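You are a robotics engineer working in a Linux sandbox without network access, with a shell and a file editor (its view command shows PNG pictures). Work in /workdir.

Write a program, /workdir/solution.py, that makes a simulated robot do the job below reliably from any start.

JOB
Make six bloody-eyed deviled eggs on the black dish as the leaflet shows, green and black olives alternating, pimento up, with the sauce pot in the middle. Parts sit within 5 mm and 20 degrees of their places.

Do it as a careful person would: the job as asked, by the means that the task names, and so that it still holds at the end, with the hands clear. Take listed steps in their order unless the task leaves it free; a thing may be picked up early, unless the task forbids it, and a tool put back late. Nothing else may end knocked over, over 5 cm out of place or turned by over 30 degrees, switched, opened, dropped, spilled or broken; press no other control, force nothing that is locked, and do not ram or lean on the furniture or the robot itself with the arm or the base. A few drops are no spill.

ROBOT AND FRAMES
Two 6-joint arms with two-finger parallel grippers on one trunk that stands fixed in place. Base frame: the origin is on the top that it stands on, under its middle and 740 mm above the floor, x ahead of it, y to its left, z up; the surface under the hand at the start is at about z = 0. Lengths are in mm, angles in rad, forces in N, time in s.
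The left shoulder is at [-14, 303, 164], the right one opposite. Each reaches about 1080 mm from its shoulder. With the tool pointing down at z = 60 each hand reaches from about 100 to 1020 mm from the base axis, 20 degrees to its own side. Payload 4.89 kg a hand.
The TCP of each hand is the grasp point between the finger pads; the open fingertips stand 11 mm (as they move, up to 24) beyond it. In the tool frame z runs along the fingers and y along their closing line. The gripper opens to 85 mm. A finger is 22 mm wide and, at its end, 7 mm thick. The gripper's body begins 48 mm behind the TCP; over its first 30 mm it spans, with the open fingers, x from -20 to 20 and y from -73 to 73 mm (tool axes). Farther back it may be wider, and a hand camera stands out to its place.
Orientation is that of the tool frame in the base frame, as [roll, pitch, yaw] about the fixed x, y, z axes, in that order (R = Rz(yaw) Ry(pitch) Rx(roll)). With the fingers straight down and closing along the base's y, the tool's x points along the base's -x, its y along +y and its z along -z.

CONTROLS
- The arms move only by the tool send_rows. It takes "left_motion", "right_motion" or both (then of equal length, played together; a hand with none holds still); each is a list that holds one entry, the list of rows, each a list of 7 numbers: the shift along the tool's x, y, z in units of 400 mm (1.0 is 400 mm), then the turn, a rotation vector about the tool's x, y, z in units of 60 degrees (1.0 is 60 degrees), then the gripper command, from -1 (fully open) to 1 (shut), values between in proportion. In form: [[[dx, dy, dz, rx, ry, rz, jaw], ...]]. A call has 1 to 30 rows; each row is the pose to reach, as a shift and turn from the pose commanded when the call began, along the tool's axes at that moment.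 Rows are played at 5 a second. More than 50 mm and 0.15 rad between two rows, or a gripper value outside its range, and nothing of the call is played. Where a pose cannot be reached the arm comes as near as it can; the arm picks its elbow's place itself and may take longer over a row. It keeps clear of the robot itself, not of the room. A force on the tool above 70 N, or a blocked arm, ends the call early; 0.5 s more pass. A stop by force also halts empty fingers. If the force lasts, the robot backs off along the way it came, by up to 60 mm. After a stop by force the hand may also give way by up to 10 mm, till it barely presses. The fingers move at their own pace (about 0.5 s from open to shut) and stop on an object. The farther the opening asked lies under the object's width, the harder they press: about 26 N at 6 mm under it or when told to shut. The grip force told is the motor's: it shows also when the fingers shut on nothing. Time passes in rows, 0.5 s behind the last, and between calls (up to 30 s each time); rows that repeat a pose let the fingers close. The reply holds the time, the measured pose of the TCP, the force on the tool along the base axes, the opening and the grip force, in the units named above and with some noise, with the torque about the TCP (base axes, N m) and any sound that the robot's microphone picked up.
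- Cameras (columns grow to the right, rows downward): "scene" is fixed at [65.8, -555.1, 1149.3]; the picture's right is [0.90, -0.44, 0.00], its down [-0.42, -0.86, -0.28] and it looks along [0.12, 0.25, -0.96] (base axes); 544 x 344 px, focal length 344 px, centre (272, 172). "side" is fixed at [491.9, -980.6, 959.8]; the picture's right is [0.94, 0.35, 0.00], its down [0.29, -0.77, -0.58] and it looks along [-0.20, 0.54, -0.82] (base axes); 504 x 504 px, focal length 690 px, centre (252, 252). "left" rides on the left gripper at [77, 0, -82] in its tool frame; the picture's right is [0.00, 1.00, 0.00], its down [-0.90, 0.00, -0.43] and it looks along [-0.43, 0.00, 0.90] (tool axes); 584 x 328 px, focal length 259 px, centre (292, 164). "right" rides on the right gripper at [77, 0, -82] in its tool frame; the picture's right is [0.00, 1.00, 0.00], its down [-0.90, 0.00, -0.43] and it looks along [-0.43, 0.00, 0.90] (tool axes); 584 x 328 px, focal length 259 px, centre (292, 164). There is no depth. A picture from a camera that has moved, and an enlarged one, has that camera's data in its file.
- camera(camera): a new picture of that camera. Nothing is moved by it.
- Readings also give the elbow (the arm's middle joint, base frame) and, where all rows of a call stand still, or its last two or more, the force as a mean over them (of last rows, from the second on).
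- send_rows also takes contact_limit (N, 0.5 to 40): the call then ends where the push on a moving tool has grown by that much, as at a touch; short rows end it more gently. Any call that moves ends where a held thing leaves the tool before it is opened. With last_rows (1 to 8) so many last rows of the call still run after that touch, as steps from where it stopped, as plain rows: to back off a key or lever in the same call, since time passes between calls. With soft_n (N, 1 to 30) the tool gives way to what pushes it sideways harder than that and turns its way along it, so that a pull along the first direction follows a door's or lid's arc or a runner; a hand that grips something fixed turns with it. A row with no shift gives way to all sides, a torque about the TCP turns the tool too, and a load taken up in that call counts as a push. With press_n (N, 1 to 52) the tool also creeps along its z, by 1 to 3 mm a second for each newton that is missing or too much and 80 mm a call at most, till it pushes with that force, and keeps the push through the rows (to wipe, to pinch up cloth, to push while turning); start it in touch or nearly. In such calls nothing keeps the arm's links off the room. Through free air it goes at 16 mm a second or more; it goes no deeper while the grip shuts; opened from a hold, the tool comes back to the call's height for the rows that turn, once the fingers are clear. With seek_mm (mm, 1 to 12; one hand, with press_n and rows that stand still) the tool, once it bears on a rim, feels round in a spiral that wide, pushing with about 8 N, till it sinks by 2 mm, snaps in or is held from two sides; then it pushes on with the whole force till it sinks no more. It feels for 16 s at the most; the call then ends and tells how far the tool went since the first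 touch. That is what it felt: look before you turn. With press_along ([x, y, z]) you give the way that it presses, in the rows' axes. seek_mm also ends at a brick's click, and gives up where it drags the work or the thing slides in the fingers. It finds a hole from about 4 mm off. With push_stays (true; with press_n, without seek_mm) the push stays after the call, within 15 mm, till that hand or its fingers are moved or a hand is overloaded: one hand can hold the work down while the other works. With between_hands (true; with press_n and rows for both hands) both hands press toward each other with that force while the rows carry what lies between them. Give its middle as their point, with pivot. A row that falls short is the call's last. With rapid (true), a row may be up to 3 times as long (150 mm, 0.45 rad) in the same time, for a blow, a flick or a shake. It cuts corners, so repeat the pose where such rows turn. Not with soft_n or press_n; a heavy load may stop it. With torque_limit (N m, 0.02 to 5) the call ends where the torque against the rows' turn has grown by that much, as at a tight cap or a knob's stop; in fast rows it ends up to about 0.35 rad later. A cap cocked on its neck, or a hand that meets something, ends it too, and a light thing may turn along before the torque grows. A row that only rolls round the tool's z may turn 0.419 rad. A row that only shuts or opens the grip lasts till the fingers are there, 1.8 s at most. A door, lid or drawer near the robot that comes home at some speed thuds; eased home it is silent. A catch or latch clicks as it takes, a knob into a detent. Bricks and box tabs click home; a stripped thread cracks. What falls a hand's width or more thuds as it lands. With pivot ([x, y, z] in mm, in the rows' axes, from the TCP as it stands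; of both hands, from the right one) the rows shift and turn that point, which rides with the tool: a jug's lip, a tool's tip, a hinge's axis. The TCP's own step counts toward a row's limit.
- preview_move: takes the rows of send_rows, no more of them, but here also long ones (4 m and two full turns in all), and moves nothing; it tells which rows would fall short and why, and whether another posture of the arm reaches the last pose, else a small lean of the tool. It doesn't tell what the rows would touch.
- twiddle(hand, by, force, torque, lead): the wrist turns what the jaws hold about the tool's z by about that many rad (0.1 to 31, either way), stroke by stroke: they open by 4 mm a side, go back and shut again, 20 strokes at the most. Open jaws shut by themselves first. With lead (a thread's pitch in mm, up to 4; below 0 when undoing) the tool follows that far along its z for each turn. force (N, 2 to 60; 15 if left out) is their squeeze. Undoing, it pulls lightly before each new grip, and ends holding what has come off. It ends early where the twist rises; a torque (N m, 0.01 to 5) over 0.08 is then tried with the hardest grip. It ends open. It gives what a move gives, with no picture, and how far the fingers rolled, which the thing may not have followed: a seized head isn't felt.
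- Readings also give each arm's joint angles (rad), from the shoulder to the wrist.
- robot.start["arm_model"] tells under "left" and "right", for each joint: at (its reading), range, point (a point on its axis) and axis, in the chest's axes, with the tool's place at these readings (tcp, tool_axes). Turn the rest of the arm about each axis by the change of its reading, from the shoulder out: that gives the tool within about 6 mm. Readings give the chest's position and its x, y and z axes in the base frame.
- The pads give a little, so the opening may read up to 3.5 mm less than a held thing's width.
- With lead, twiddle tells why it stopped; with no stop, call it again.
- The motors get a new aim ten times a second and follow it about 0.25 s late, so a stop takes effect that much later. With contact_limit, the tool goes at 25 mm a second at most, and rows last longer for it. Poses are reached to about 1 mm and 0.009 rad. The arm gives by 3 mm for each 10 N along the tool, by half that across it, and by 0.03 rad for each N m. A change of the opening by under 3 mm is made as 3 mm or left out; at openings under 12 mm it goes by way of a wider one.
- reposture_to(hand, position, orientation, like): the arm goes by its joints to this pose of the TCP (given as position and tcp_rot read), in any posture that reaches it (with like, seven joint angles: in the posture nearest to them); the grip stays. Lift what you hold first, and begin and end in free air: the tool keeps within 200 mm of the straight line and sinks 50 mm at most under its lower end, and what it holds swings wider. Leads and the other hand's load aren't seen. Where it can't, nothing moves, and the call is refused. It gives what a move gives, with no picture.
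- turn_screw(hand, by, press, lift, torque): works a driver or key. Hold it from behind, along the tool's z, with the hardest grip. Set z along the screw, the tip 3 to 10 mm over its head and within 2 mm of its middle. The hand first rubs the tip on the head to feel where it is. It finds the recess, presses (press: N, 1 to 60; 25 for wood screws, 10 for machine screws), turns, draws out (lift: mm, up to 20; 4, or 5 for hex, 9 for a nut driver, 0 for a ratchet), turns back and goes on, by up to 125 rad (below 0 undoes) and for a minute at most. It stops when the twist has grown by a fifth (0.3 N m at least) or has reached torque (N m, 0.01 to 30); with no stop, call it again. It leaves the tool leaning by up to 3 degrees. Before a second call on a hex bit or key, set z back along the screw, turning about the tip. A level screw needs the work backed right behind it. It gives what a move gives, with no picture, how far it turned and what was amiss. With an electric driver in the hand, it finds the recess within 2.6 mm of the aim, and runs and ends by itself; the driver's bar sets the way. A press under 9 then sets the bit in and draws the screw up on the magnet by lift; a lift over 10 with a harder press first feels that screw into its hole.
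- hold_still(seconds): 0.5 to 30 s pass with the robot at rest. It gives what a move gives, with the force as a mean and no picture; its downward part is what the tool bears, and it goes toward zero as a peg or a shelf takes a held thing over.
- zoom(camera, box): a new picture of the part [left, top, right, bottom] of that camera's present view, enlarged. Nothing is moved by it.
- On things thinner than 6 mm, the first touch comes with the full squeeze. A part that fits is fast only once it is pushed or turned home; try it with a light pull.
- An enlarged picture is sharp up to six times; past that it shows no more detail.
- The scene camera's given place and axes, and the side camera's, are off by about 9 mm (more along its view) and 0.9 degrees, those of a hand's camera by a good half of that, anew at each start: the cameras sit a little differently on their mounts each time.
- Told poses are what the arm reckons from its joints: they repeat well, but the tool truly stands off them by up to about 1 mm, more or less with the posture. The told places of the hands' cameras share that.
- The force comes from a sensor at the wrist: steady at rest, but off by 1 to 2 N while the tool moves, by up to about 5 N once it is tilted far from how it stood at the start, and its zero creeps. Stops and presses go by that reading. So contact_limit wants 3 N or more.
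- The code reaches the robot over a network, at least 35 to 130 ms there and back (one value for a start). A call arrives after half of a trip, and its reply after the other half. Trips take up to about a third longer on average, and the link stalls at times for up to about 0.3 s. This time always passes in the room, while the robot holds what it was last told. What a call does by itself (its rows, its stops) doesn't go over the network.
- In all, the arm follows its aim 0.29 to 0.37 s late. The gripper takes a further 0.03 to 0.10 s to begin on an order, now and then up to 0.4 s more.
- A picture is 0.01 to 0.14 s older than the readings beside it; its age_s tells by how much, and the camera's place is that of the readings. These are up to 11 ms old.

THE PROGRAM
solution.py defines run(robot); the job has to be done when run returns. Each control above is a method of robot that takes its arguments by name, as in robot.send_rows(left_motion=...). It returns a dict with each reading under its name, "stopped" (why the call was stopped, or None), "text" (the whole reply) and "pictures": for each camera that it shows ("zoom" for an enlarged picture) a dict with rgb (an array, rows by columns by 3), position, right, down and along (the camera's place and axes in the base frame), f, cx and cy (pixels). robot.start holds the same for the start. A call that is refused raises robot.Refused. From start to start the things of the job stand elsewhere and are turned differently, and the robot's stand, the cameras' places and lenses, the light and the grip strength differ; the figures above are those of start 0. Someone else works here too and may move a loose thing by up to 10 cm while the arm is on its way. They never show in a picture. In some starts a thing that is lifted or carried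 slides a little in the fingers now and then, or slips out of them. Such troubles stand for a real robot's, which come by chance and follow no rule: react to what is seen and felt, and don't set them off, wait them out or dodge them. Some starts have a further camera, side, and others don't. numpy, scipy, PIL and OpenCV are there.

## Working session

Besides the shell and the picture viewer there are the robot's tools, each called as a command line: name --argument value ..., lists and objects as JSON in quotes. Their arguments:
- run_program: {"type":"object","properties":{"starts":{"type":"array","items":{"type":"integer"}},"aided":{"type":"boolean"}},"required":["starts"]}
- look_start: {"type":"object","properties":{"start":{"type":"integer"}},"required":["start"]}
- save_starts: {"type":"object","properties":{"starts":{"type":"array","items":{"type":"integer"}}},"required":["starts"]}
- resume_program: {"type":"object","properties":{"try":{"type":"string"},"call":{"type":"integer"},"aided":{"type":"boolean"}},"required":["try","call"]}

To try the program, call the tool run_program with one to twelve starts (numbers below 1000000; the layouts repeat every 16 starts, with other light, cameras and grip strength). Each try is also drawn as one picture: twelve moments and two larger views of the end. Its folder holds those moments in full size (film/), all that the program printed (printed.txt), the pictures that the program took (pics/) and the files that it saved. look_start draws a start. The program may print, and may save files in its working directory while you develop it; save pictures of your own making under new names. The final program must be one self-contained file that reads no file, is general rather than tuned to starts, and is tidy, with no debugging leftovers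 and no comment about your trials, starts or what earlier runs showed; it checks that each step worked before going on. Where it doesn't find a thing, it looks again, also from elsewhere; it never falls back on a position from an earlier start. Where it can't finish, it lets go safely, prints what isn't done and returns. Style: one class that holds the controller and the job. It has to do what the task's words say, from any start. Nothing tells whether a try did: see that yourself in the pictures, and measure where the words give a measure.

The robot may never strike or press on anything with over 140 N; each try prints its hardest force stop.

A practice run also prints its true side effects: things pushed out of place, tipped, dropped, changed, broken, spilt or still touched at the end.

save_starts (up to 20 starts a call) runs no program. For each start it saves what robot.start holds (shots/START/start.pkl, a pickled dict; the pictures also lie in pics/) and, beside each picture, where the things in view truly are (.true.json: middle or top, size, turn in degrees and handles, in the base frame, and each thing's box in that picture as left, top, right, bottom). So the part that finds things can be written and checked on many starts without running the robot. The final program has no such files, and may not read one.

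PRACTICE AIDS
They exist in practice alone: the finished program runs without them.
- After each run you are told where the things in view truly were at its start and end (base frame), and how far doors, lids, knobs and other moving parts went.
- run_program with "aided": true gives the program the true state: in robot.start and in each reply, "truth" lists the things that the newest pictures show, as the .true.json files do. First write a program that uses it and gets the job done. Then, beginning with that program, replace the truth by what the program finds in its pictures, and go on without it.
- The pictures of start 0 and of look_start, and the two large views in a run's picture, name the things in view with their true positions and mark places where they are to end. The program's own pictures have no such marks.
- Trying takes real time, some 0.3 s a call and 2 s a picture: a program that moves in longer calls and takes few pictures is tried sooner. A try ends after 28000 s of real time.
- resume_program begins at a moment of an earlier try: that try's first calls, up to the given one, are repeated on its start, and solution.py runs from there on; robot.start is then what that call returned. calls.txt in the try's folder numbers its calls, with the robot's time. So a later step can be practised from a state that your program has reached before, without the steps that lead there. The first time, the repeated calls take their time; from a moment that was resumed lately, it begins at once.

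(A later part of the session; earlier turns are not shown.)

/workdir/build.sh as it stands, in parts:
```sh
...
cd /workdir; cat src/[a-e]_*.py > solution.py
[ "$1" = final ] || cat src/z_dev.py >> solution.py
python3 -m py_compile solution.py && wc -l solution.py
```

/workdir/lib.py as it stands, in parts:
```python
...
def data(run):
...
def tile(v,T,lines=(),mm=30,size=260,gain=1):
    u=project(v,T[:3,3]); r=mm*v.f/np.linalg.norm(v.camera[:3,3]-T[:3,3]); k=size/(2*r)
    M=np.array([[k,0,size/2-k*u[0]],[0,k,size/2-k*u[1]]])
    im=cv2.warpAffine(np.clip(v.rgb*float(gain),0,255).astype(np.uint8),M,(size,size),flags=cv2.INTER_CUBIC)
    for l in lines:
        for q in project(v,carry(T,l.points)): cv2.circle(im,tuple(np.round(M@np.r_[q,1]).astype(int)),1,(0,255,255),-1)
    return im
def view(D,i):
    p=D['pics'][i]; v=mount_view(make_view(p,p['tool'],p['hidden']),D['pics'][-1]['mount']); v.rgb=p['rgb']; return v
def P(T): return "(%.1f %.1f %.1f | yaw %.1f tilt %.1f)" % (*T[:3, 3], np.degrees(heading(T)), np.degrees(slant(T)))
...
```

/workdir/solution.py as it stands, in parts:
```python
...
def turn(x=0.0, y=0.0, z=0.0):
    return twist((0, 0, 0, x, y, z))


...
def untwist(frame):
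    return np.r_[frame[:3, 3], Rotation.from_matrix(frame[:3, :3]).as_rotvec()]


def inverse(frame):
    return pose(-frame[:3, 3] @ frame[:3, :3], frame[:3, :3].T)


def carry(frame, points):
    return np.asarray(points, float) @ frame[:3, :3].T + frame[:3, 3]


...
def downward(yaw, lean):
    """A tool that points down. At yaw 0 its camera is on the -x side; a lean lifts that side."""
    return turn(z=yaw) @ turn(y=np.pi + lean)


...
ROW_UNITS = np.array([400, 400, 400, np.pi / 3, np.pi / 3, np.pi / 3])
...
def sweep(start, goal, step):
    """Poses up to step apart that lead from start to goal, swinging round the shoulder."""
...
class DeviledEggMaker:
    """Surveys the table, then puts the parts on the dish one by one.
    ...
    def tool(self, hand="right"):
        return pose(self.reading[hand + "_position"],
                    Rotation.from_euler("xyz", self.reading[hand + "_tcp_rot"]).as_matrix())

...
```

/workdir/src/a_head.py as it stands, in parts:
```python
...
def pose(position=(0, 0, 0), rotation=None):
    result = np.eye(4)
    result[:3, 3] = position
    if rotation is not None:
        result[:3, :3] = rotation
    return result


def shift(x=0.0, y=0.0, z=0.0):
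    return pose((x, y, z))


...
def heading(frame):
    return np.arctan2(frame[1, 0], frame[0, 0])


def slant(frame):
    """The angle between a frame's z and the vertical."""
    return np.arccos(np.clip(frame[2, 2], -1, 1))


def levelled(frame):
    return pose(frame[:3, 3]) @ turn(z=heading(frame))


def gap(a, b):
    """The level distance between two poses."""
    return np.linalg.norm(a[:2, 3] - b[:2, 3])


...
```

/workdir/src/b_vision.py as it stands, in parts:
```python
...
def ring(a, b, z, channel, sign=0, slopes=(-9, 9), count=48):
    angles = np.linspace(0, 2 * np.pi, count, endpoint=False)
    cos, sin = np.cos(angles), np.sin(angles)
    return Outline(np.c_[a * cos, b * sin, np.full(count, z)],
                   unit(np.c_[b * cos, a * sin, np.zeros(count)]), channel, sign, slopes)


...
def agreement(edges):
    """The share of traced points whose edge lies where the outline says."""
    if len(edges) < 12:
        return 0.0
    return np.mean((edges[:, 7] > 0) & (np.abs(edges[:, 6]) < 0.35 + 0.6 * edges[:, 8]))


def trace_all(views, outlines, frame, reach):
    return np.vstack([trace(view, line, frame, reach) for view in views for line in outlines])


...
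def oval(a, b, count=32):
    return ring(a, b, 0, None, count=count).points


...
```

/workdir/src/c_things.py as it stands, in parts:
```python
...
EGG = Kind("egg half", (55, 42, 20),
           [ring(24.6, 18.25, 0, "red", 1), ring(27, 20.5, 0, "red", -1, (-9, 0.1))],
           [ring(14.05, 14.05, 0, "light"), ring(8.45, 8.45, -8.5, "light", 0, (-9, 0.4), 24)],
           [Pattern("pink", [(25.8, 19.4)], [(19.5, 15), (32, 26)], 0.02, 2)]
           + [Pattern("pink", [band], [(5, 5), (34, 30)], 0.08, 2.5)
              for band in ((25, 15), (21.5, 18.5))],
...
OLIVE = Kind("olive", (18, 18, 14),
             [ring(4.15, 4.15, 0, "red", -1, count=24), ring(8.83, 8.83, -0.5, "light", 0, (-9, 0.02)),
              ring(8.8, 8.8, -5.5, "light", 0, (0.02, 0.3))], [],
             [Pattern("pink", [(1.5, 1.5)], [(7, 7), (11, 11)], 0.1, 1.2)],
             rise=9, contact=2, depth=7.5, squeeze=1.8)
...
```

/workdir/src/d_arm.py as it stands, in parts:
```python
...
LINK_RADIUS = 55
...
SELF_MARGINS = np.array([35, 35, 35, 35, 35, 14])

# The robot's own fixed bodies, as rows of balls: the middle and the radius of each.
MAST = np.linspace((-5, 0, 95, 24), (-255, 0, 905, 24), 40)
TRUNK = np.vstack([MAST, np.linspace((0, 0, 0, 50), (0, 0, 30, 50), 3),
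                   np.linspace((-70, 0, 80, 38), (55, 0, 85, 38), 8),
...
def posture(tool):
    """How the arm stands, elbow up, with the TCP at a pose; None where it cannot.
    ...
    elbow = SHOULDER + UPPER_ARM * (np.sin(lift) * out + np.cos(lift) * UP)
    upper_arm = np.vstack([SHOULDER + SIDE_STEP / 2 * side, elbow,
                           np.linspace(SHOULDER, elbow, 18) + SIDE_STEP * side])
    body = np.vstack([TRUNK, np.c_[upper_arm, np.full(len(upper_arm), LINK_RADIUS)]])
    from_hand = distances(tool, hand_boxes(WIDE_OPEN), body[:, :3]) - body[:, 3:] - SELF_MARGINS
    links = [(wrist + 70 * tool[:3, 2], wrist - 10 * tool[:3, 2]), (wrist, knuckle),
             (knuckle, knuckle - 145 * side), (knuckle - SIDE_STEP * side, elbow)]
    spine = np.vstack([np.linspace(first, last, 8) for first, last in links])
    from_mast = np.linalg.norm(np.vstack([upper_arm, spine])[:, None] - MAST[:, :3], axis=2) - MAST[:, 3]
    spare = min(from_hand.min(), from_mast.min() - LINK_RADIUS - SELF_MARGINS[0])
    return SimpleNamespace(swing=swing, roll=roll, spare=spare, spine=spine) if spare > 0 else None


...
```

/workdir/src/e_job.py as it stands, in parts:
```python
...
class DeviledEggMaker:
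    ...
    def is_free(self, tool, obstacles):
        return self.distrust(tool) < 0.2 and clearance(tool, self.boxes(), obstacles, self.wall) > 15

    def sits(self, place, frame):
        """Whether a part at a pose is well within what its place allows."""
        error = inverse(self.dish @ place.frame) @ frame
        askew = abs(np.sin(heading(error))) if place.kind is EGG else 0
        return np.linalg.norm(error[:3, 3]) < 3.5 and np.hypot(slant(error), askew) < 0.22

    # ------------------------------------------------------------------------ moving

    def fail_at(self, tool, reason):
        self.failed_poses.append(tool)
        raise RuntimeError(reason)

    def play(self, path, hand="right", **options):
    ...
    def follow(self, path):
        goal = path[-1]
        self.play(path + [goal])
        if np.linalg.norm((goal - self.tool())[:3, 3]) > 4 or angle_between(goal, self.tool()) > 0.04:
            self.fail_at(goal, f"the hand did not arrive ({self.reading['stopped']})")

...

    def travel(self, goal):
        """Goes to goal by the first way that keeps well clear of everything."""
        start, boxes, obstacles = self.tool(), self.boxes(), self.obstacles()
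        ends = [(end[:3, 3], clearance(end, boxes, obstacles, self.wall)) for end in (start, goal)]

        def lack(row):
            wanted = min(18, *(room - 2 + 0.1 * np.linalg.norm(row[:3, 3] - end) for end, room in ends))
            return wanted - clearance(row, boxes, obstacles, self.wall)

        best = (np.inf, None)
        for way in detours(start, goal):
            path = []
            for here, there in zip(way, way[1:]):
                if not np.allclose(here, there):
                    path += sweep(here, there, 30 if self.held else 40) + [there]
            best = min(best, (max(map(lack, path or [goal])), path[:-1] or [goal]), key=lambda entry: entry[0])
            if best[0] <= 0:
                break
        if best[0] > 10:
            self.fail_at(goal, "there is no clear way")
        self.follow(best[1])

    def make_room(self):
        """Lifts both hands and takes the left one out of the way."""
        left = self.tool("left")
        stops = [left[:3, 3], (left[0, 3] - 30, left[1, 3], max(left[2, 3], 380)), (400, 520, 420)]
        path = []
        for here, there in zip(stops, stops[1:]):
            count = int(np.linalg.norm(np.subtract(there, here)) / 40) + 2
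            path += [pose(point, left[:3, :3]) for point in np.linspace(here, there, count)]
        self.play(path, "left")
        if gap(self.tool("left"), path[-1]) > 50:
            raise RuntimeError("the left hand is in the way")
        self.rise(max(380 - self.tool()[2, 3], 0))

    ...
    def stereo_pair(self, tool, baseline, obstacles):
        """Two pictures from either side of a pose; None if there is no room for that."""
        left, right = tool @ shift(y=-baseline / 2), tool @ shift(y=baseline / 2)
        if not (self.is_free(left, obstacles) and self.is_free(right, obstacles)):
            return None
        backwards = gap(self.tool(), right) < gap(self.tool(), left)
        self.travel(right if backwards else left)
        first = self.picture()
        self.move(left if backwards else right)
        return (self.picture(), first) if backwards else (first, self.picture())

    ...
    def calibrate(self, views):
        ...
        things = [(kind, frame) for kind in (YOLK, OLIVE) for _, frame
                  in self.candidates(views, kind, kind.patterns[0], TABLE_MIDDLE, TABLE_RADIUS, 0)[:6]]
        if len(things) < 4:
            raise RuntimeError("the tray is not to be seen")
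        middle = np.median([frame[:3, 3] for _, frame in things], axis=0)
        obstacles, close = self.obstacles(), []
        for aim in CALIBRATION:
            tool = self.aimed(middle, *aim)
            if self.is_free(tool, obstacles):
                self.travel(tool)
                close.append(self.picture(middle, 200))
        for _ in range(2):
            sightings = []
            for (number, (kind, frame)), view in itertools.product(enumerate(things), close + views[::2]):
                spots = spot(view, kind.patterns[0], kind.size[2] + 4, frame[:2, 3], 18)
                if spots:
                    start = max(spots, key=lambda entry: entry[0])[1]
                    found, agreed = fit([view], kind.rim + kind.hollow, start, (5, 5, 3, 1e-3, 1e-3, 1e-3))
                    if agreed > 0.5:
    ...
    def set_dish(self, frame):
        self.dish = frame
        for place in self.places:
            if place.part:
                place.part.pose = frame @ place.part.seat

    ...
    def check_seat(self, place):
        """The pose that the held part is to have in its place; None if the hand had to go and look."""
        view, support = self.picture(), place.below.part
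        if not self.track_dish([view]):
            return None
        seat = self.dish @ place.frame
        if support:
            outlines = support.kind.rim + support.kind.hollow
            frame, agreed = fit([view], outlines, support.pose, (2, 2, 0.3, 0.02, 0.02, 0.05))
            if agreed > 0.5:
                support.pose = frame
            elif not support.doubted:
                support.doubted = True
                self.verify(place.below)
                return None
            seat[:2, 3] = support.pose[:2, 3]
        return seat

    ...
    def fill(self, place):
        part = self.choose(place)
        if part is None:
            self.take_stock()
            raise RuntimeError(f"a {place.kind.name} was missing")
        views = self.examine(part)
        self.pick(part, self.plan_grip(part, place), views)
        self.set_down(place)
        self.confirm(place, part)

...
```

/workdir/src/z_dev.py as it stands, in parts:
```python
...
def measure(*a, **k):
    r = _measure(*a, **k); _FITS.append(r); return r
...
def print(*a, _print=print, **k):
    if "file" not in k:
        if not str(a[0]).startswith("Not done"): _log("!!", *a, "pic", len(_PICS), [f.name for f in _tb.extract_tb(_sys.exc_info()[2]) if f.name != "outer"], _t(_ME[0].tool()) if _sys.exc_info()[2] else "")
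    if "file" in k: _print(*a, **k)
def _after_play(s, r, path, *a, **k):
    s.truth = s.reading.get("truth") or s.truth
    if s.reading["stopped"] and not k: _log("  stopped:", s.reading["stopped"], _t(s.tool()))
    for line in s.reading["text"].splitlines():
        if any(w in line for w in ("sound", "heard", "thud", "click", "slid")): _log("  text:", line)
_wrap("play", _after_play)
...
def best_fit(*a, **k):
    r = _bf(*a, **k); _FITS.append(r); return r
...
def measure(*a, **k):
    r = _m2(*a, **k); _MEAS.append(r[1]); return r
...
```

View /workdir/runs/016_start1/film.png

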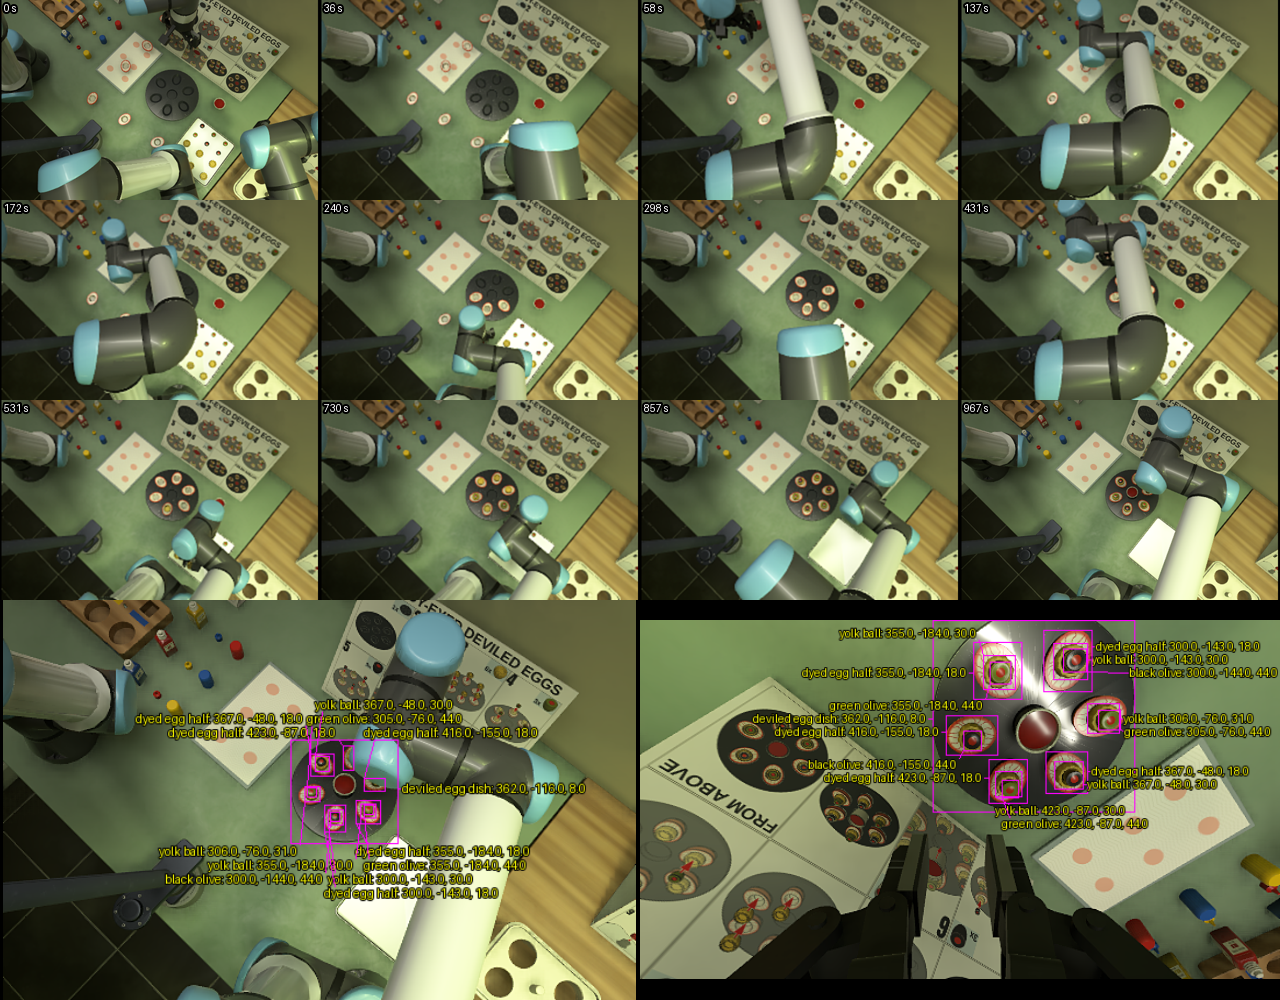

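```bash
cd /workdir && sed -n 24,100p runs/016_start1/log.txt | cut -c1-170 | grep -v loose; sed -n 183,197p runs/016_start1/log.txt | cut -c1-170
```

```text
[140.9]   grip (451.4 104.9 39.3 | yaw 77 tilt 0) w 42.0 cost 0.00 0.0 0
[148.6]   squeeze 39.4 41.2 3.8 last fit 0.91
[153.0]   hold 0.95 [-1.07 -1.04  0.04 -0.09  0.15 -0.14]   TRUE err [ 1.2 -0.6 -0.4] yaw 25.0 tilt 1 dyed  pic 44
[153.0]   seat (300.7 -144.5 27.5 | yaw -155 tilt 0.1) ['0.95', '0.90'] dish (362.4 -116.1 14.4 | yaw 25 tilt 0.1)
[157.9]   lower short 0.9  (300.1 -143.2 39.9 | yaw 25 tilt 0) 41.2 3.4
[160.7]   DONE 0.91 (-0.4 -0.5 0.4 | yaw -180 tilt 0.1)   TRUE err [ 0.8 -0.9 -0.1] yaw 25.0 tilt 0 dyed  pic 46
[167.2] examine egg half  (322.9 108.9 27.3 | yaw 46 tilt 0.0) 0.94   TRUE err [ 0.9 -0.1 -1.7] yaw 46.0 tilt 0 dyed  pic 50
[167.2]   grip (322.9 108.9 39.0 | yaw 46 tilt 0) w 42.0 cost 0.00 0.0 0
[173.9]     jaw 39.4 41.2 2.5
[177.2]   squeeze 38.8 41.2 3.7 last fit 0.93
[181.5]   hold 0.92 [ 0.25 -0.77 -0.27  0.23 -0.54 -0.52]   TRUE err [ 0.9 -0.1 -1.3] yaw 84.0 tilt 0 dyed  pic 52
[181.5]   seat (356.4 -183.7 27.6 | yaw -95 tilt 0.1) ['0.92', '0.86'] dish (362.6 -116.0 14.4 | yaw 25 tilt 0.1)
[186.5]   lower short 0.3  (355.5 -183.2 39.2 | yaw 85 tilt 0) 41.2 3.3
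[189.2]   DONE 0.95 (0.9 -0.5 0.3 | yaw 179 tilt 0.3)   TRUE err [ 0.8 -0.6 -0.1] yaw 84.0 tilt 0 dyed  pic 54
[196.5] examine egg half  (131.0 114.9 19.2 | yaw 17 tilt 0.0) 0.92   TRUE ? pic 58
[196.5]   grip (131.1 115.0 32.5 | yaw 17 tilt 9) w 42.0 cost 0.31 9.0 0
[204.6]     jaw 39.4 41.6 2.8
[207.4]   squeeze 38.9 41.2 3.5 last fit 0.92
[213.2]   hold 0.95 [ 0.5   0.32  0.15 -0.19  0.19 -0.37]   TRUE ? pic 60
[213.2]   seat (306.7 -76.4 27.5 | yaw 145 tilt 0.1) ['0.95', '0.88'] dish (362.2 -115.7 14.5 | yaw 25 tilt 0.1)
[218.2]   lower short 0.5  (306.0 -75.8 41.6 | yaw 144 tilt 8) 41.2 3.7
[220.9]   DONE 0.89 (-0.5 -0.3 0.2 | yaw -0 tilt 0.1)   TRUE ? pic 62
[226.9] examine egg half  (177.6 -202.5 19.1 | yaw 148 tilt 0.0) 0.91   TRUE err [ 0.6 -0.5 -0.9] yaw -31.0 tilt 0 dyed  pic 66
[226.9]   grip (177.5 -202.6 30.0 | yaw 58 tilt 9) w 55.0 cost 0.61 9.0 0
[235.5]     jaw 52.4 54.4 2.6
[238.2]     jaw 51.9 54.0 3.2
[241.3]   squeeze 51.5 54.0 3.9 last fit 0.91
[246.5]   hold 0.91 [-0.2  -0.75 -0.17 -0.71  0.48 -0.44]   TRUE err [ 0.4 -0.5 -0.8] yaw -35.0 tilt 1 dyed  pic 68
[246.5]   seat (417.9 -155.2 27.5 | yaw -35 tilt 0.1) ['0.91', '0.87'] dish (362.4 -115.9 14.5 | yaw 25 tilt 0.1)
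[251.2]   lower short 0.9  (416.2 -155.5 37.9 | yaw 54 tilt 8) 54.0 3.7
[253.9]   DONE 0.93 (-0.1 -1.0 0.1 | yaw -180 tilt 1.2)   TRUE err [ 1.2 -0.7 -0.4] yaw -35.0 tilt 0 dyed  pic 70
[260.2] examine egg half  (157.2 -43.7 19.0 | yaw -10 tilt 0.0) 0.90   TRUE err [ 0.2 -0.7 -1. ] yaw -10.0 tilt 0 dyed  pic 74
[260.2]   grip (157.3 -43.8 32.3 | yaw 170 tilt 9) w 42.0 cost 0.31 -9.0 0
[272.4]     jaw 39.4 41.2 2.9
[275.5]     jaw 38.9 41.2 3.2
[278.2]   squeeze 38.5 41.2 3.9 last fit 0.90
[283.0]   hold 0.91 [ 0.28 -0.48 -0.03 -0.4   0.33  0.59]   TRUE err [ 1.  -0.2 -1.2] yaw -95.0 tilt 1 dyed  pic 76
[283.0]   seat (368.4 -48.1 27.4 | yaw 85 tilt 0.1) ['0.91', '0.87'] dish (362.0 -115.8 14.5 | yaw 25 tilt 0.1)
[287.8]   lower short 0.3  (367.9 -47.3 41.1 | yaw 85 tilt 9) 41.2 4.4
[290.5]   DONE 0.90 (0.2 0.1 0.7 | yaw -180 tilt 0.6)   TRUE err [ 0.3 -1.   0.1] yaw -95.0 tilt 0 dyed  pic 78
[344.6] !! Setback: the hand did not arrive (None) pic 102 ['make', 'fill', 'take_stock', 'survey', 'stereo_pair', 'travel', 'follow', 'fail_at'] (76.3 19.8 399.5 | yaw 7
[406.0] dish (362.3 -116.1 14.3 | yaw 25 tilt 0.1) 0.67 [([362.0, -116.0, 8.0], -95.0)]
[406.0] cloud 19920 wall 691.9119714112514 cpu 90
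[406.0] !! Setback: a egg half was missing pic 130 ['make', 'fill'] (473.5 -62.1 163.4 | yaw 79 tilt 26)
[438.9] examine egg half  (607.3 139.2 19.0 | yaw 141 tilt 0.0) 0.68   TRUE err [ 1.3 -0.8 -1. ] yaw -36.0 tilt 0 dyed  pic 134
[438.9]   grip (605.9 141.1 33.3 | yaw -54 tilt 26) w 43.0 cost 2.70 -26.0 0
[455.2]     jaw 40.4 41.6 2.6
[458.9]     jaw 39.8 41.6 3.1
[462.0]     jaw 39.4 41.6 2.3
[464.9]   squeeze 38.8 41.2 3.6 last fit 0.71
[478.6]   hold 0.90 [-0.17 -1.06  0.03  0.04  0.39  0.69]   TRUE err [ 1.7 -0.1 -0.8] yaw 24.0 tilt 0 dyed  pic 136
[478.6]   seat (424.7 -87.2 27.3 | yaw 24 tilt 0.1) ['0.90', '0.92'] dish (362.8 -115.4 14.4 | yaw 24 tilt 0.1)
[483.3]   lower short 0.6  (422.2 -86.6 42.6 | yaw 10 tilt 27) 41.2 3.1
[486.0]   DONE 0.97 (-0.7 0.4 0.9 | yaw 179 tilt 0.5)   TRUE err [ 0.8 -0.1  0.2] yaw 24.0 tilt 0 dyed  pic 138
[493.4] examine yolk  (199.2 -418.3 25.1 | yaw 0 tilt 0.0) 0.94   TRUE err [ 0.2 -1.3 -0.9] yaw -87.0 tilt 0 yolk  pic 142
[493.4]   grip (205.7 -414.4 38.0 | yaw 30 tilt 40) w 29.0 cost 1.40 40.0 0
[501.1]     jaw 26.6 28.0 2.4
[504.0]     jaw 26.0 28.0 2.9
[506.9]   squeeze 25.5 28.0 3.7 last fit 0.94
[512.9]   hold 0.96 [ 1.02 -0.74 -0.21  0.02  0.46  0.02]   TRUE err [ 0.6 -0.5 -0.3] yaw -44.0 tilt 1 yolk  pic 144
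[512.9]   seat (301.3 -143.9 41.6 | yaw -155 tilt 0.1) ['0.74', '0.88'] dish (362.3 -116.5 14.5 | yaw 25 tilt 0.1)
[517.8]   lower short 0.8  (303.3 -135.1 53.5 | yaw 70 tilt 40) 28.0 3.8
[520.5]   DONE 0.95 (-0.9 -0.3 0.5 | yaw -165 tilt 1.7)   TRUE err [ 1.3 -1.1  1. ] yaw -42.0 tilt 3 yolk  pic 146
[838.8]   hold 1.00 [ 0.28 -0.71 -0.12 -0.04 -0.   -0.  ]   TRUE ? pic 232
[838.8]   seat (367.7 -48.0 50.6 | yaw 84 tilt 0.2) ['0.81', '0.90'] dish (362.0 -115.5 14.8 | yaw 24 tilt 0.2)
[843.6]   lower short 0.9  (367.5 -46.4 66.7 | yaw 54 tilt 1) 17.6 3.3
[846.3]   DONE 0.89 (0.3 1.8 0.3 | yaw -60 tilt 1.6)   TRUE ? pic 234
[852.9] examine sauce pot  (455.2 -285.2 35.7 | yaw 0 tilt 0.0) 0.95  pic 238
[852.9]   grip (455.2 -285.2 38.9 | yaw 15 tilt 0) w 46.0 cost 0.00 0.0 0
[862.0]   squeeze 40.0 45.6 19.9 last fit 0.93
[866.6]   hold 0.88 [ 0.39 -0.76 -0.71  0.    0.32 -0.  ]  pic 240
[866.6]   seat (362.4 -115.7 43.7 | yaw 25 tilt 0.2) ['0.88', '0.79'] dish (362.3 -115.7 14.7 | yaw 25 tilt 0.2)
[871.5]   lower short 0.7  (362.4 -114.6 47.4 | yaw 25 tilt 0) 45.6 20.3
[874.3]   DONE 1.00 (0.2 0.5 0.9 | yaw -15 tilt 0.1)  pic 242
[886.5] examine olive green (424.4 -87.6 51.3 | yaw 115 tilt 0.0) 0.86   TRUE err [ 1.4 -0.6  0.3] yaw 28.0 tilt 2 green pic 250
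[893.0] examine olive green (306.1 -76.9 50.9 | yaw 52 tilt 7.8) 0.76   TRUE err [-0.9 -0.8 -0. ] yaw -32.0 tilt 1 green pic 254
[900.5] examine olive black (368.0 -46.4 50.6 | yaw 20 tilt 19.1) 0.84   TRUE ? pic 258
[900.5] !! Setback: the olive does not sit right pic 258 ['make', 'inspect', 'verify', 'book'] (411.8 -99.5 125.4 | yaw 16 tilt 0)
```

```bash
cd /workdir && sed -n 1,23p runs/016_start1/log.txt | cut -c1-150 | grep -v -E 'yolk|olive'; ls runs/016_start1; grep -n -E ' 34[0-9]\.' runs/016_start1/calls.txt | cut -c1-300 | head; sed -n 1,3p runs/016_start1/calls.txt | cut -c1-300
```

```text
[ 92.9] mount 98 [-0.93 -0.59 -1.96 -0.41  0.75 -0.46] miss 0.23
[ 92.9] mount 98 [-0.73 -0.4  -1.85 -0.37  0.71 -0.43] miss 0.23
[105.0] dish (362.4 -116.1 14.4 | yaw 25 tilt 0.1) 0.92 [([362.0, -116.0, 8.0], -95.0)]
[105.0]    loose egg half  (177.6 -203.0 19.1 | yaw 147 tilt 0.0) 0.29   TRUE err [ 0.6 -1.  -0.9] yaw -31.0 tilt 0 dyed 
[105.0]    loose egg half  (322.3 108.8 28.2 | yaw 59 tilt 0.0) 0.21   TRUE err [ 0.3 -0.2 -0.8] yaw 46.0 tilt 0 dyed 
[105.0]    loose egg half  (157.1 -43.9 18.6 | yaw -27 tilt 0.0) 0.28   TRUE err [ 0.1 -0.9 -1.4] yaw -10.0 tilt 0 dyed 
[105.0]    loose egg half  (131.0 114.9 18.9 | yaw 3 tilt 0.0) 0.26   TRUE ?
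[105.0]    loose egg half  (451.3 104.6 27.6 | yaw 59 tilt 0.0) 0.19   TRUE err [ 0.3 -0.4 -1.4] yaw 78.0 tilt 0 dyed 
[105.0]    loose sauce pot  (454.1 -286.1 35.7 | yaw -0 tilt 0.0) 0.44 
[105.0] cloud 20114 wall 650 cpu 55
[140.9] examine egg half  (451.4 104.9 27.5 | yaw 77 tilt 0.0) 0.92   TRUE err [ 0.4 -0.1 -1.5] yaw 78.0 tilt 0 dyed  pic 42
calls.txt
data.pkl
film
film.png
log.txt
pics
pics.pkl
printed.txt
solution.py
254:254 341.9 s send_rows
255:255 342.0 s camera
256:256 343.2 s send_rows
257:257 343.3 s camera
258:258 344.6 s send_rows
259:259 345.8 s send_rows
1 4.7 s send_rows
2 5.5 s send_rows
3 7.0 s send_rows
```

```bash
cd /workdir && cat > t_a.py <<'E'
from lib import *
D=data('016_start1')
tl=[]
for i in list(range(254,262)):
    v=view(D,i); T=shift(367.5,-47,50.7)
    tl.append(tile(v,T,mm=22,size=240,gain=1.3))
D=data('016_start4')
for i in list(range(207,215)):
    v=view(D,i); T=shift(345.3,-414.5,50.7)
    tl.append(tile(v,T,mm=22,size=240,gain=1.3))
from PIL import Image
Image.fromarray(np.vstack([np.hstack(tl[k:k+4]) for k in range(0,16,4)])).save('view/a.png')
E
python3 t_a.py
```

```text
(no output)
```

View /workdir/view/a.png

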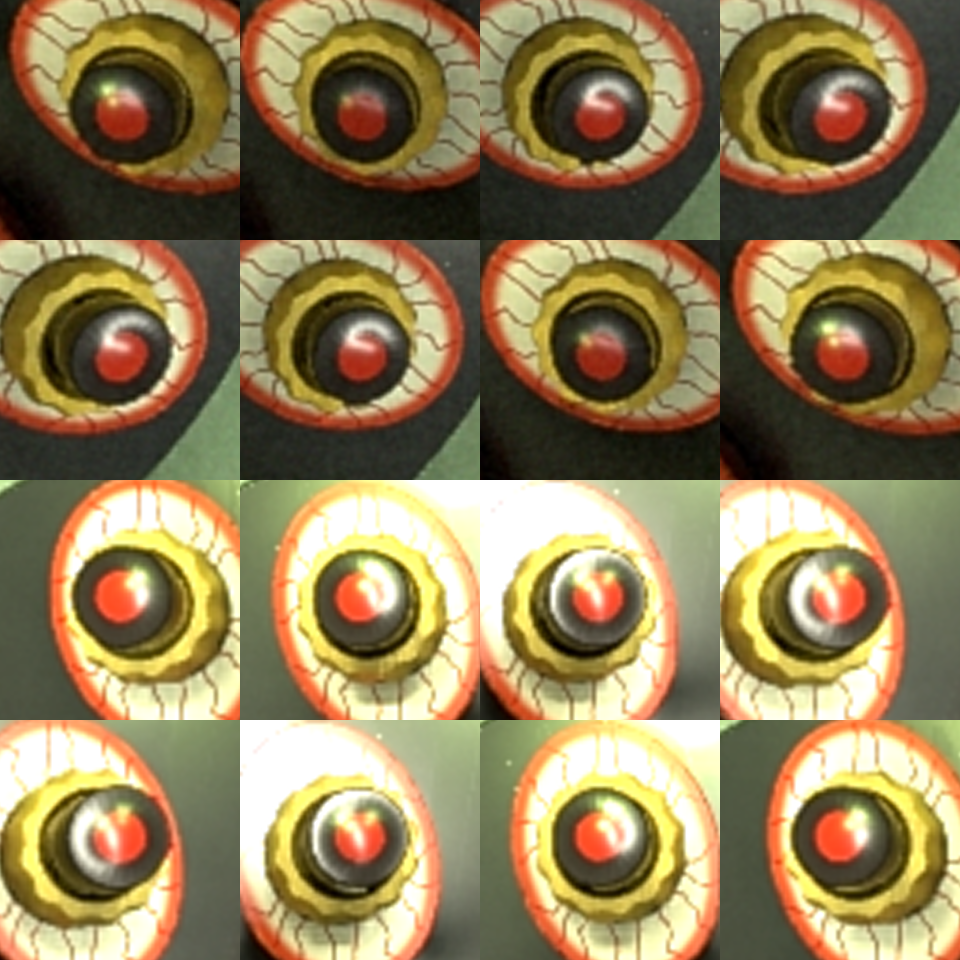

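```bash
cd /workdir && cat > t_b.py <<'E'
from lib import *
def cmp(run,i0,guess,note):
    D=data(run); V=[view(D,i) for i in range(i0-4,i0)]
    g=shift(*guess)
    flat=(6,6,6,1e-3,1e-3,0.01)
    starts=[pose(s)@g for s in np.vstack([np.zeros(3),oval(3,3,6)])]
    L=best_fit(V,OLIVE.rim,starts,flat,0.85)
    A=measure(V,OLIVE,g,0.85)
    pim=[agreement(trace_all(V,[l],L[0],1.5)) for l in OLIVE.rim]; pa=[agreement(trace_all(V,[l],A[0],1.5)) for l in OLIVE.rim]
    print(run,i0,note,'level',P(L[0]),'%.2f'%L[1],np.array(pim),'meas',P(A[0]),'%.2f'%A[1],np.array(pa))
for i in (250,):cmp('016_start1',i,(424,-87,51),'ok green')
cmp('016_start1',254,(306,-76,51),'ok green')
for i in (258,262):cmp('016_start1',i,(367.5,-47,51),'ok')
for i in (270,274):cmp('016_start1',i,(363,-43,51),'tilt39')
cmp('016_start4',207,(281,-315,51),'ok')
for i in (211,215,231,235):cmp('016_start4',i,(345.5,-414.5,51),'ok')
for i in (243,247):cmp('016_start4',i,(347,-418,51),'tilt25')
D=data('016_start1')
for i in range(98,104): 
    T=D['pics'][i]['tool']; a=posture(T); print(i,D['pics'][i]['time'],T[:3,3],np.degrees(np.arctan2(-T[0,1],T[1,1])),a and (a.spare,np.degrees(a.swing),a.roll))
E
python3 t_b.py
```

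```text
016_start1 250 ok green level (424.4 -87.6 51.3 | yaw 0.0 tilt 0.0) 0.85 [0.92 0.81 0.84] meas (424.4 -87.6 51.3 | yaw 0.3 tilt 0.0) 0.86 [0.92 0.81 0.86]
016_start1 254 ok green level (306.1 -76.8 50.4 | yaw 0.0 tilt 0.0) 0.68 [0.86 0.68 0.38] meas (306.0 -76.8 50.4 | yaw -2.3 tilt 0.0) 0.70 [0.86 0.72 0.39]
016_start1 258 ok level (367.2 -47.2 49.8 | yaw -0.0 tilt 0.0) 0.73 [0.59 0.95 0.55] meas (368.1 -46.4 50.6 | yaw -3.2 tilt 20.1) 0.85 [0.77 0.94 0.82]
016_start1 262 ok level (367.0 -47.0 49.9 | yaw -0.0 tilt 0.0) 0.72 [0.66 0.93 0.45] meas (368.1 -46.5 50.5 | yaw -8.4 tilt 19.3) 0.81 [0.73 0.92 0.68]
016_start1 270 tilt39 level (363.4 -44.9 50.4 | yaw 0.0 tilt 0.0) 0.54 [0.11 0.83 0.64] meas (362.7 -42.5 50.7 | yaw 3.9 tilt 38.9) 0.88 [0.79 0.99 0.8 ]
016_start1 274 tilt39 level (363.5 -45.0 50.4 | yaw 0.0 tilt 0.0) 0.55 [0.11 0.87 0.61] meas (362.8 -42.5 50.7 | yaw 3.8 tilt 38.6) 0.88 [0.76 0.98 0.88]
016_start4 207 ok level (280.8 -315.2 50.5 | yaw -0.0 tilt 0.0) 0.70 [0.69 0.9  0.4 ] meas (280.8 -315.2 50.5 | yaw -0.0 tilt 0.0) 0.70 [0.69 0.9  0.4 ]
016_start4 211 ok level (345.0 -415.3 49.8 | yaw -0.0 tilt 0.0) 0.67 [0.53 0.84 0.6 ] meas (345.8 -414.7 50.7 | yaw -2.1 tilt 18.0) 0.75 [0.79 0.76 0.66]
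016_start4 215 ok level (345.2 -415.1 50.5 | yaw 0.0 tilt 0.0) 0.71 [0.75 0.87 0.39] meas (345.2 -415.1 50.5 | yaw 0.0 tilt 0.0) 0.71 [0.75 0.87 0.39]
016_start4 231 ok level (346.3 -415.0 50.1 | yaw -0.0 tilt 0.0) 0.58 [0.6  0.75 0.26] meas (345.5 -415.8 51.4 | yaw 0.6 tilt 14.1) 0.67 [0.8  0.62 0.56]
016_start4 235 ok level (345.7 -416.2 50.9 | yaw 0.0 tilt 0.0) 0.61 [0.62 0.72 0.41] meas (345.9 -415.8 51.0 | yaw -0.7 tilt 17.5) 0.70 [0.69 0.7  0.76]
016_start4 243 tilt25 level (346.3 -418.1 52.0 | yaw -0.0 tilt 0.0) 0.55 [0.62 0.63 0.31] meas (347.0 -419.1 51.1 | yaw 3.8 tilt 30.9) 0.68 [0.67 0.7  0.67]
016_start4 247 tilt25 level (345.7 -417.3 51.2 | yaw -0.0 tilt 0.0) 0.56 [0.35 0.83 0.42] meas (346.6 -418.2 51.7 | yaw 10.9 tilt 24.7) 0.70 [0.66 0.7  0.8 ]
98 338.0 [ 299.  -152.6  335.2] 45.13880238180586 (np.float64(191.6582494484715), np.float64(31.05998862855486), np.float64(-0.21658706585240273))
99 339.5 [ 264.3 -117.6  335.4] 45.13944233062534 (np.float64(199.18361532542144), np.float64(37.078331601241956), np.float64(-0.12444836512868612))
100 341.9 [ 94.9 -34.8 414.7] 82.81019763598115 (np.float64(67.75354760845994), np.float64(68.86329312729217), np.float64(-0.2152764760448693))
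101 343.2 [ 46.3 -29.7 414.7] 82.6646729450709 (np.float64(21.300930230918198), np.float64(74.65088914827018), np.float64(-0.11998626534168788))
102 352.4 [ 503.8 -640.   486.2] 0.0899472247822051 (np.float64(247.76516015291838), np.float64(-41.958390897656145), np.float64(-0.7339066031709944))
103 353.9 [ 504.7 -689.5  485. ] 0.09143483361198848 (np.float64(256.7959573133856), np.float64(-46.080236256836315), np.float64(-0.805845788576548))
```

```bash
cd /workdir && cat src/[a-e]_*.py > solution.py && cat >> solution.py <<'E'
def run(robot):
    job = DeviledEggMaker.__new__(DeviledEggMaker); job.robot=robot; job.reading=robot.start
    start=job.tool(); print(start[:3,3], robot.start["right_joint angles"], robot.start["left_position"], robot.start["left_elbow"], robot.start["right_elbow"])
    off=carry(turn(z=2.4),(45,0,15))
    for sy in (25,-25):
        goal=pose(np.array((250,150,330))+off)@downward(0.7,0.25)@shift(y=sy)
        path=sweep(start,goal,40)+[goal]
        print([round(posture(p).spare) if posture(p) else None for p in path])
        rows=[(untwist(inverse(start)@p)/ROW_UNITS).tolist()+[-1] for p in path]
        print(robot.preview_move(right_motion=[rows])["text"])
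    r=robot.send_rows(right_motion=[rows]); print(r["stopped"], r["text"])
E
```

```text
(no output)
```

resume_program --try "016_start1" --call 257

```text
start 1: the program ran to its end; ended at 344 s after 3 calls; force stops 0; side effects: none; picture: runs/017_start1/film.png
truly, at the start (base frame, mm): deviled egg dish middle [362.0, -116.0, 8.0], turned -95.0 degrees; dyed egg half middle [322.0, 109.0, 19.0], turned 46.0 degrees; yolk ball middle [192.0, -294.0, 15.0], turned -87.0 degrees; green olive middle [298.0, -294.0, 11.0], turned -87.0 degrees; dyed egg half middle [177.0, -202.0, 10.0], turned -31.0 degrees; yolk ball middle [195.0, -356.0, 15.0], turned -87.0 degrees; black olive middle [301.0, -350.0, 11.0], turned -87.0 degrees; dyed egg half middle [606.0, 140.0, 10.0], turned -36.0 degrees; yolk ball middle [199.0, -417.0, 15.0], turned -87.0 degrees; green olive middle [350.0, -403.0, 11.0], turned -87.0 degrees; dyed egg half middle [157.0, -43.0, 10.0], turned -10.0 degrees; yolk ball middle [250.0, -290.0, 15.0], turned -87.0 degrees; black olive middle [304.0, -406.0, 11.0], turned -87.0 degrees; dyed egg half middle [451.0, 105.0, 19.0], turned 78.0 degrees; yolk ball middle [253.0, -352.0, 15.0], turned -87.0 degrees; green olive middle [347.0, -347.0, 11.0], turned -87.0 degrees
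truly, at the end (base frame, mm): deviled egg dish middle [362.0, -116.0, 8.0], turned -95.0 degrees; dyed egg half middle [355.0, -184.0, 18.0], turned 84.0 degrees; yolk ball middle [192.0, -294.0, 15.0], turned -87.0 degrees; green olive middle [298.0, -294.0, 11.0], turned -87.0 degrees; dyed egg half middle [416.0, -155.0, 18.0], turned -35.0 degrees; yolk ball middle [195.0, -356.0, 15.0], turned -87.0 degrees; black olive middle [301.0, -350.0, 11.0], turned -87.0 degrees; dyed egg half middle [606.0, 140.0, 10.0], turned -36.0 degrees; yolk ball middle [199.0, -417.0, 15.0], turned -87.0 degrees; green olive middle [350.0, -403.0, 11.0], turned -87.0 degrees; dyed egg half middle [368.0, -47.0, 18.0], turned -95.0 degrees; yolk ball middle [250.0, -290.0, 15.0], turned -87.0 degrees; black olive middle [304.0, -406.0, 11.0], turned -87.0 degrees; dyed egg half middle [300.0, -143.0, 18.0], turned 25.0 degrees; yolk ball middle [253.0, -352.0, 15.0], turned -87.0 degrees; green olive middle [347.0, -347.0, 11.0], turned -87.0 degrees
[ 46.1 -29.4 414.8] [1.304, 0.042, 0.0, 1.307, 0.852, 1.644, -0.12] [400.8, 520.2, 420.2] [-53.0, 320.9, 562.1] [57.9, -401.1, 588.8]
[33, 55, 85, 116, 146, 160, 148, 139, 139]
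right hand would fall short: row 2, 3, 4, 5, 6, 7, 8, 9 (row 2: the arm would meet the other arm; short by 23.0 mm and 0.07 rad; another posture of the arm reaches the last pose)
[36, 58, 87, 120, 153, 174, 166, 159, 159]
right hand would fall short: row 2, 3, 4, 5, 6, 7, 8, 9 (row 2: the arm would meet the other arm; short by 7.0 mm and 0.017 rad; another posture of the arm reaches the last pose)
None time: 344.5
left_position: [400.8, 520.3, 420.2]
left_tcp_rot: [3.141, 0.0, 3.141]
left_ft_force: [-1.3, 0.4, 0.1]
left_moment: [-0.06, -0.18, 0.0]
left_opening: 85.2
left_grasp_force: 0.0
left_joint angles: [-0.672, -0.361, 0.0, 1.672, 1.312, 1.571, -0.672]
left_elbow: [-53.0, 320.9, 562.1]
right_position: [76.5, 19.4, 399.4]
right_tcp_rot: [-3.138, -0.445, -1.864]
right_ft_force: [-1.1, -1.7, 0.5]
right_moment: [0.21, -0.18, 0.0]
right_opening: 85.2
right_grasp_force: 0.1
right_joint angles: [1.236, 0.117, 0.0, 1.262, 0.934, 1.592, -0.037]
right_elbow: [69.9, -371.1, 585.9]
right hand out of reach, approached as far as the arm can: row 2 (row 2: the arm would meet the other arm; short by 7.0 mm and 0.017 rad)
right joints allow a turn about the tool's z of: [0.873, -0.175]
chest position: [-0.1, -0.1, 164.1]
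chest axes: [[1.0, 0.0, 0.0], [0.0, 1.0, 0.0], [0.0, 0.0, 1.0]]
```

```bash
cd /workdir && python3 - <<'E'
def sub(p,a,b):
    s=open(p).read(); assert s.count(a)==1,(p,a,s.count(a)); open(p,'w').write(s.replace(a,b))
sub('src/c_things.py','[ring(4.15, 4.15, 0, "red", -1, count=24), ring(8.83','[ring(4.15, 4.15, 0, "red", -1, count=40), ring(8.83')
sub('src/d_arm.py','''# The robot's own fixed bodies, as rows of balls: the middle and the radius of each.
MAST = np.linspace((-5, 0, 95, 24), (-255, 0, 905, 24), 40)
TRUNK = np.vstack([MAST, np.linspace''','''LEFT_PARKING = (400, 520, 420)

# The robot's own fixed bodies, as rows of balls: the middle and the radius of each.
# The tall ones are the camera mast and the upper arm of the parked left arm.
TALL = np.vstack([np.linspace((-5, 0, 95, 24), (-255, 0, 905, 24), 40),
                  np.linspace((143, 315, 164, 60), (26, 222, 562, 60), 10)])
TRUNK = np.vstack([TALL, np.linspace''')
sub('src/d_arm.py','''    from_mast = np.linalg.norm(np.vstack([upper_arm, spine])[:, None] - MAST[:, :3], axis=2) - MAST[:, 3]
    spare = min(from_hand.min(), from_mast.min() - LINK_RADIUS - SELF_MARGINS[0])''','''    from_links = np.linalg.norm(np.vstack([upper_arm, spine])[:, None] - TALL[:, :3], axis=2) - TALL[:, 3]
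    spare = min(from_hand.min(), from_links.min() - LINK_RADIUS - SELF_MARGINS[0])''')
J='src/e_job.py'
sub(J,'max(left[2, 3], 380)), (400, 520, 420)]','max(left[2, 3], 380)), LEFT_PARKING]')
sub(J,'''        """Whether a part at a pose is well within what its place allows."""
        error = inverse(self.dish @ place.frame) @ frame
        askew = abs(np.sin(heading(error))) if place.kind is EGG else 0
        return np.linalg.norm(error[:3, 3]) < 3.5 and np.hypot(slant(error), askew) < 0.22
''','''        """Whether a part at a pose is well within what its place allows.

        An olive's lean shows best by how far its pimento stands off the middle of the yolk.
        """
        error = inverse(self.dish @ place.frame) @ frame
        if place.kind is OLIVE:
            straight = gap(frame, place.below.part.pose) < 3 and slant(error) < 0.5
        else:
            straight = np.hypot(slant(error), np.sin(heading(error)) * (place.kind is EGG)) < 0.22
        return straight and np.linalg.norm(error[:3, 3]) < 4
''')
sub(J,'''    def travel(self, goal):
        """Goes to goal by the first way that keeps well clear of everything."""
''','''    def route(self, goal):
        """The first way to goal that keeps well clear of everything; None if there is none."""
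''')
sub(J,'''        if best[0] > 10:
            self.fail_at(goal, "there is no clear way")
        self.follow(best[1])
''','''        return best[1] if best[0] <= 10 else None

    def travel(self, goal):
        self.follow(self.route(goal) or self.fail_at(goal, "there is no clear way"))
''')
sub(J,'''        self.travel(right if backwards else left)
        first''','''        path = self.route(right if backwards else left)
        if not path:
            return None
        self.follow(path)
        first''')
sub(J,'''            if self.is_free(tool, obstacles):
                self.travel(tool)
                close.append''','''            path = self.is_free(tool, obstacles) and self.route(tool)
            if path:
                self.follow(path)
                close.append''')
sub(J,'''        self.dish = frame
        for place in self.places:
            if place.part:
                place.part.pose = frame @ place.part.seat''','''        self.dish = levelled(frame)
        for place in self.places:
            if place.part:
                place.part.pose = self.dish @ place.part.seat''')
sub(J,'''                support.pose = frame
            elif''','''                support.pose, support.seat = frame, inverse(self.dish) @ frame
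            elif''')
sub(J,'f"a {place.kind.name} was missing"','f"no {place.kind.name} was at hand"')
sub('src/z_dev.py','''    for line in s.reading["text"].splitlines():
        if any(w in line for w in ("sound", "heard", "thud", "click", "slid")):''','''    for line in s.reading["text"].splitlines():
        if any(w in line for w in ("sound", "heard", "thud", "click", "slid", "out of reach")):''')
E
./build.sh; python3 t_b.py | cut -c1-220 | head -13
```

```text
1434 solution.py
016_start1 250 ok green level (424.3 -87.6 51.2 | yaw -0.0 tilt 0.0) 0.86 [0.9  0.81 0.84] meas (424.3 -87.6 51.2 | yaw 0.2 tilt 0.0) 0.86 [0.9  0.81 0.86]
016_start1 254 ok green level (306.1 -76.8 50.3 | yaw -0.0 tilt 0.0) 0.71 [0.85 0.68 0.38] meas (306.1 -76.8 50.7 | yaw -3.4 tilt 8.5) 0.79 [0.87 0.69 0.71]
016_start1 258 ok level (367.2 -47.2 49.8 | yaw -0.0 tilt 0.0) 0.72 [0.62 0.95 0.56] meas (368.1 -46.5 50.8 | yaw 2.1 tilt 20.1) 0.84 [0.78 0.94 0.82]
016_start1 262 ok level (367.2 -47.1 50.1 | yaw -0.0 tilt 0.0) 0.74 [0.66 0.9  0.65] meas (367.2 -47.1 50.1 | yaw -0.0 tilt 0.0) 0.74 [0.66 0.9  0.65]
016_start1 270 tilt39 level (362.4 -42.5 51.8 | yaw -0.0 tilt 0.0) 0.56 [0.74 0.4  0.37] meas (362.7 -42.5 50.8 | yaw 3.8 tilt 38.6) 0.86 [0.78 0.99 0.8 ]
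016_start1 274 tilt39 level (362.5 -42.5 51.8 | yaw -0.0 tilt 0.0) 0.59 [0.78 0.44 0.33] meas (362.8 -42.5 50.7 | yaw 3.7 tilt 38.4) 0.85 [0.76 0.98 0.92]
016_start4 207 ok level (280.8 -315.1 50.7 | yaw -0.0 tilt 0.0) 0.73 [0.74 0.9  0.43] meas (280.8 -315.1 50.7 | yaw -0.0 tilt 0.0) 0.73 [0.74 0.9  0.43]
016_start4 211 ok level (345.1 -415.1 50.2 | yaw 0.0 tilt 0.0) 0.69 [0.68 0.81 0.51] meas (346.0 -414.5 52.4 | yaw 1.5 tilt 22.9) 0.79 [0.9  0.73 0.48]
016_start4 215 ok level (345.3 -414.8 51.1 | yaw -0.0 tilt 0.0) 0.74 [0.84 0.87 0.28] meas (345.3 -414.8 51.1 | yaw -0.0 tilt 0.0) 0.74 [0.84 0.87 0.28]
016_start4 231 ok level (345.0 -415.9 51.3 | yaw 0.0 tilt 0.0) 0.62 [0.66 0.61 0.51] meas (345.4 -415.9 50.8 | yaw 0.5 tilt 13.0) 0.70 [0.81 0.65 0.51]
016_start4 235 ok level (345.8 -416.0 51.1 | yaw -0.0 tilt 0.0) 0.60 [0.64 0.72 0.33] meas (345.9 -415.8 50.9 | yaw -1.7 tilt 14.3) 0.69 [0.71 0.73 0.55]
016_start4 243 tilt25 level (346.3 -418.3 51.7 | yaw 0.0 tilt 0.0) 0.57 [0.64 0.62 0.31] meas (347.0 -418.8 51.5 | yaw -3.8 tilt 29.9) 0.68 [0.63 0.72 0.78]
016_start4 247 tilt25 level (346.6 -418.2 51.3 | yaw -0.0 tilt 0.0) 0.56 [0.67 0.47 0.47] meas (346.5 -418.1 51.9 | yaw 2.5 tilt 23.2) 0.69 [0.65 0.71 0.79]
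```

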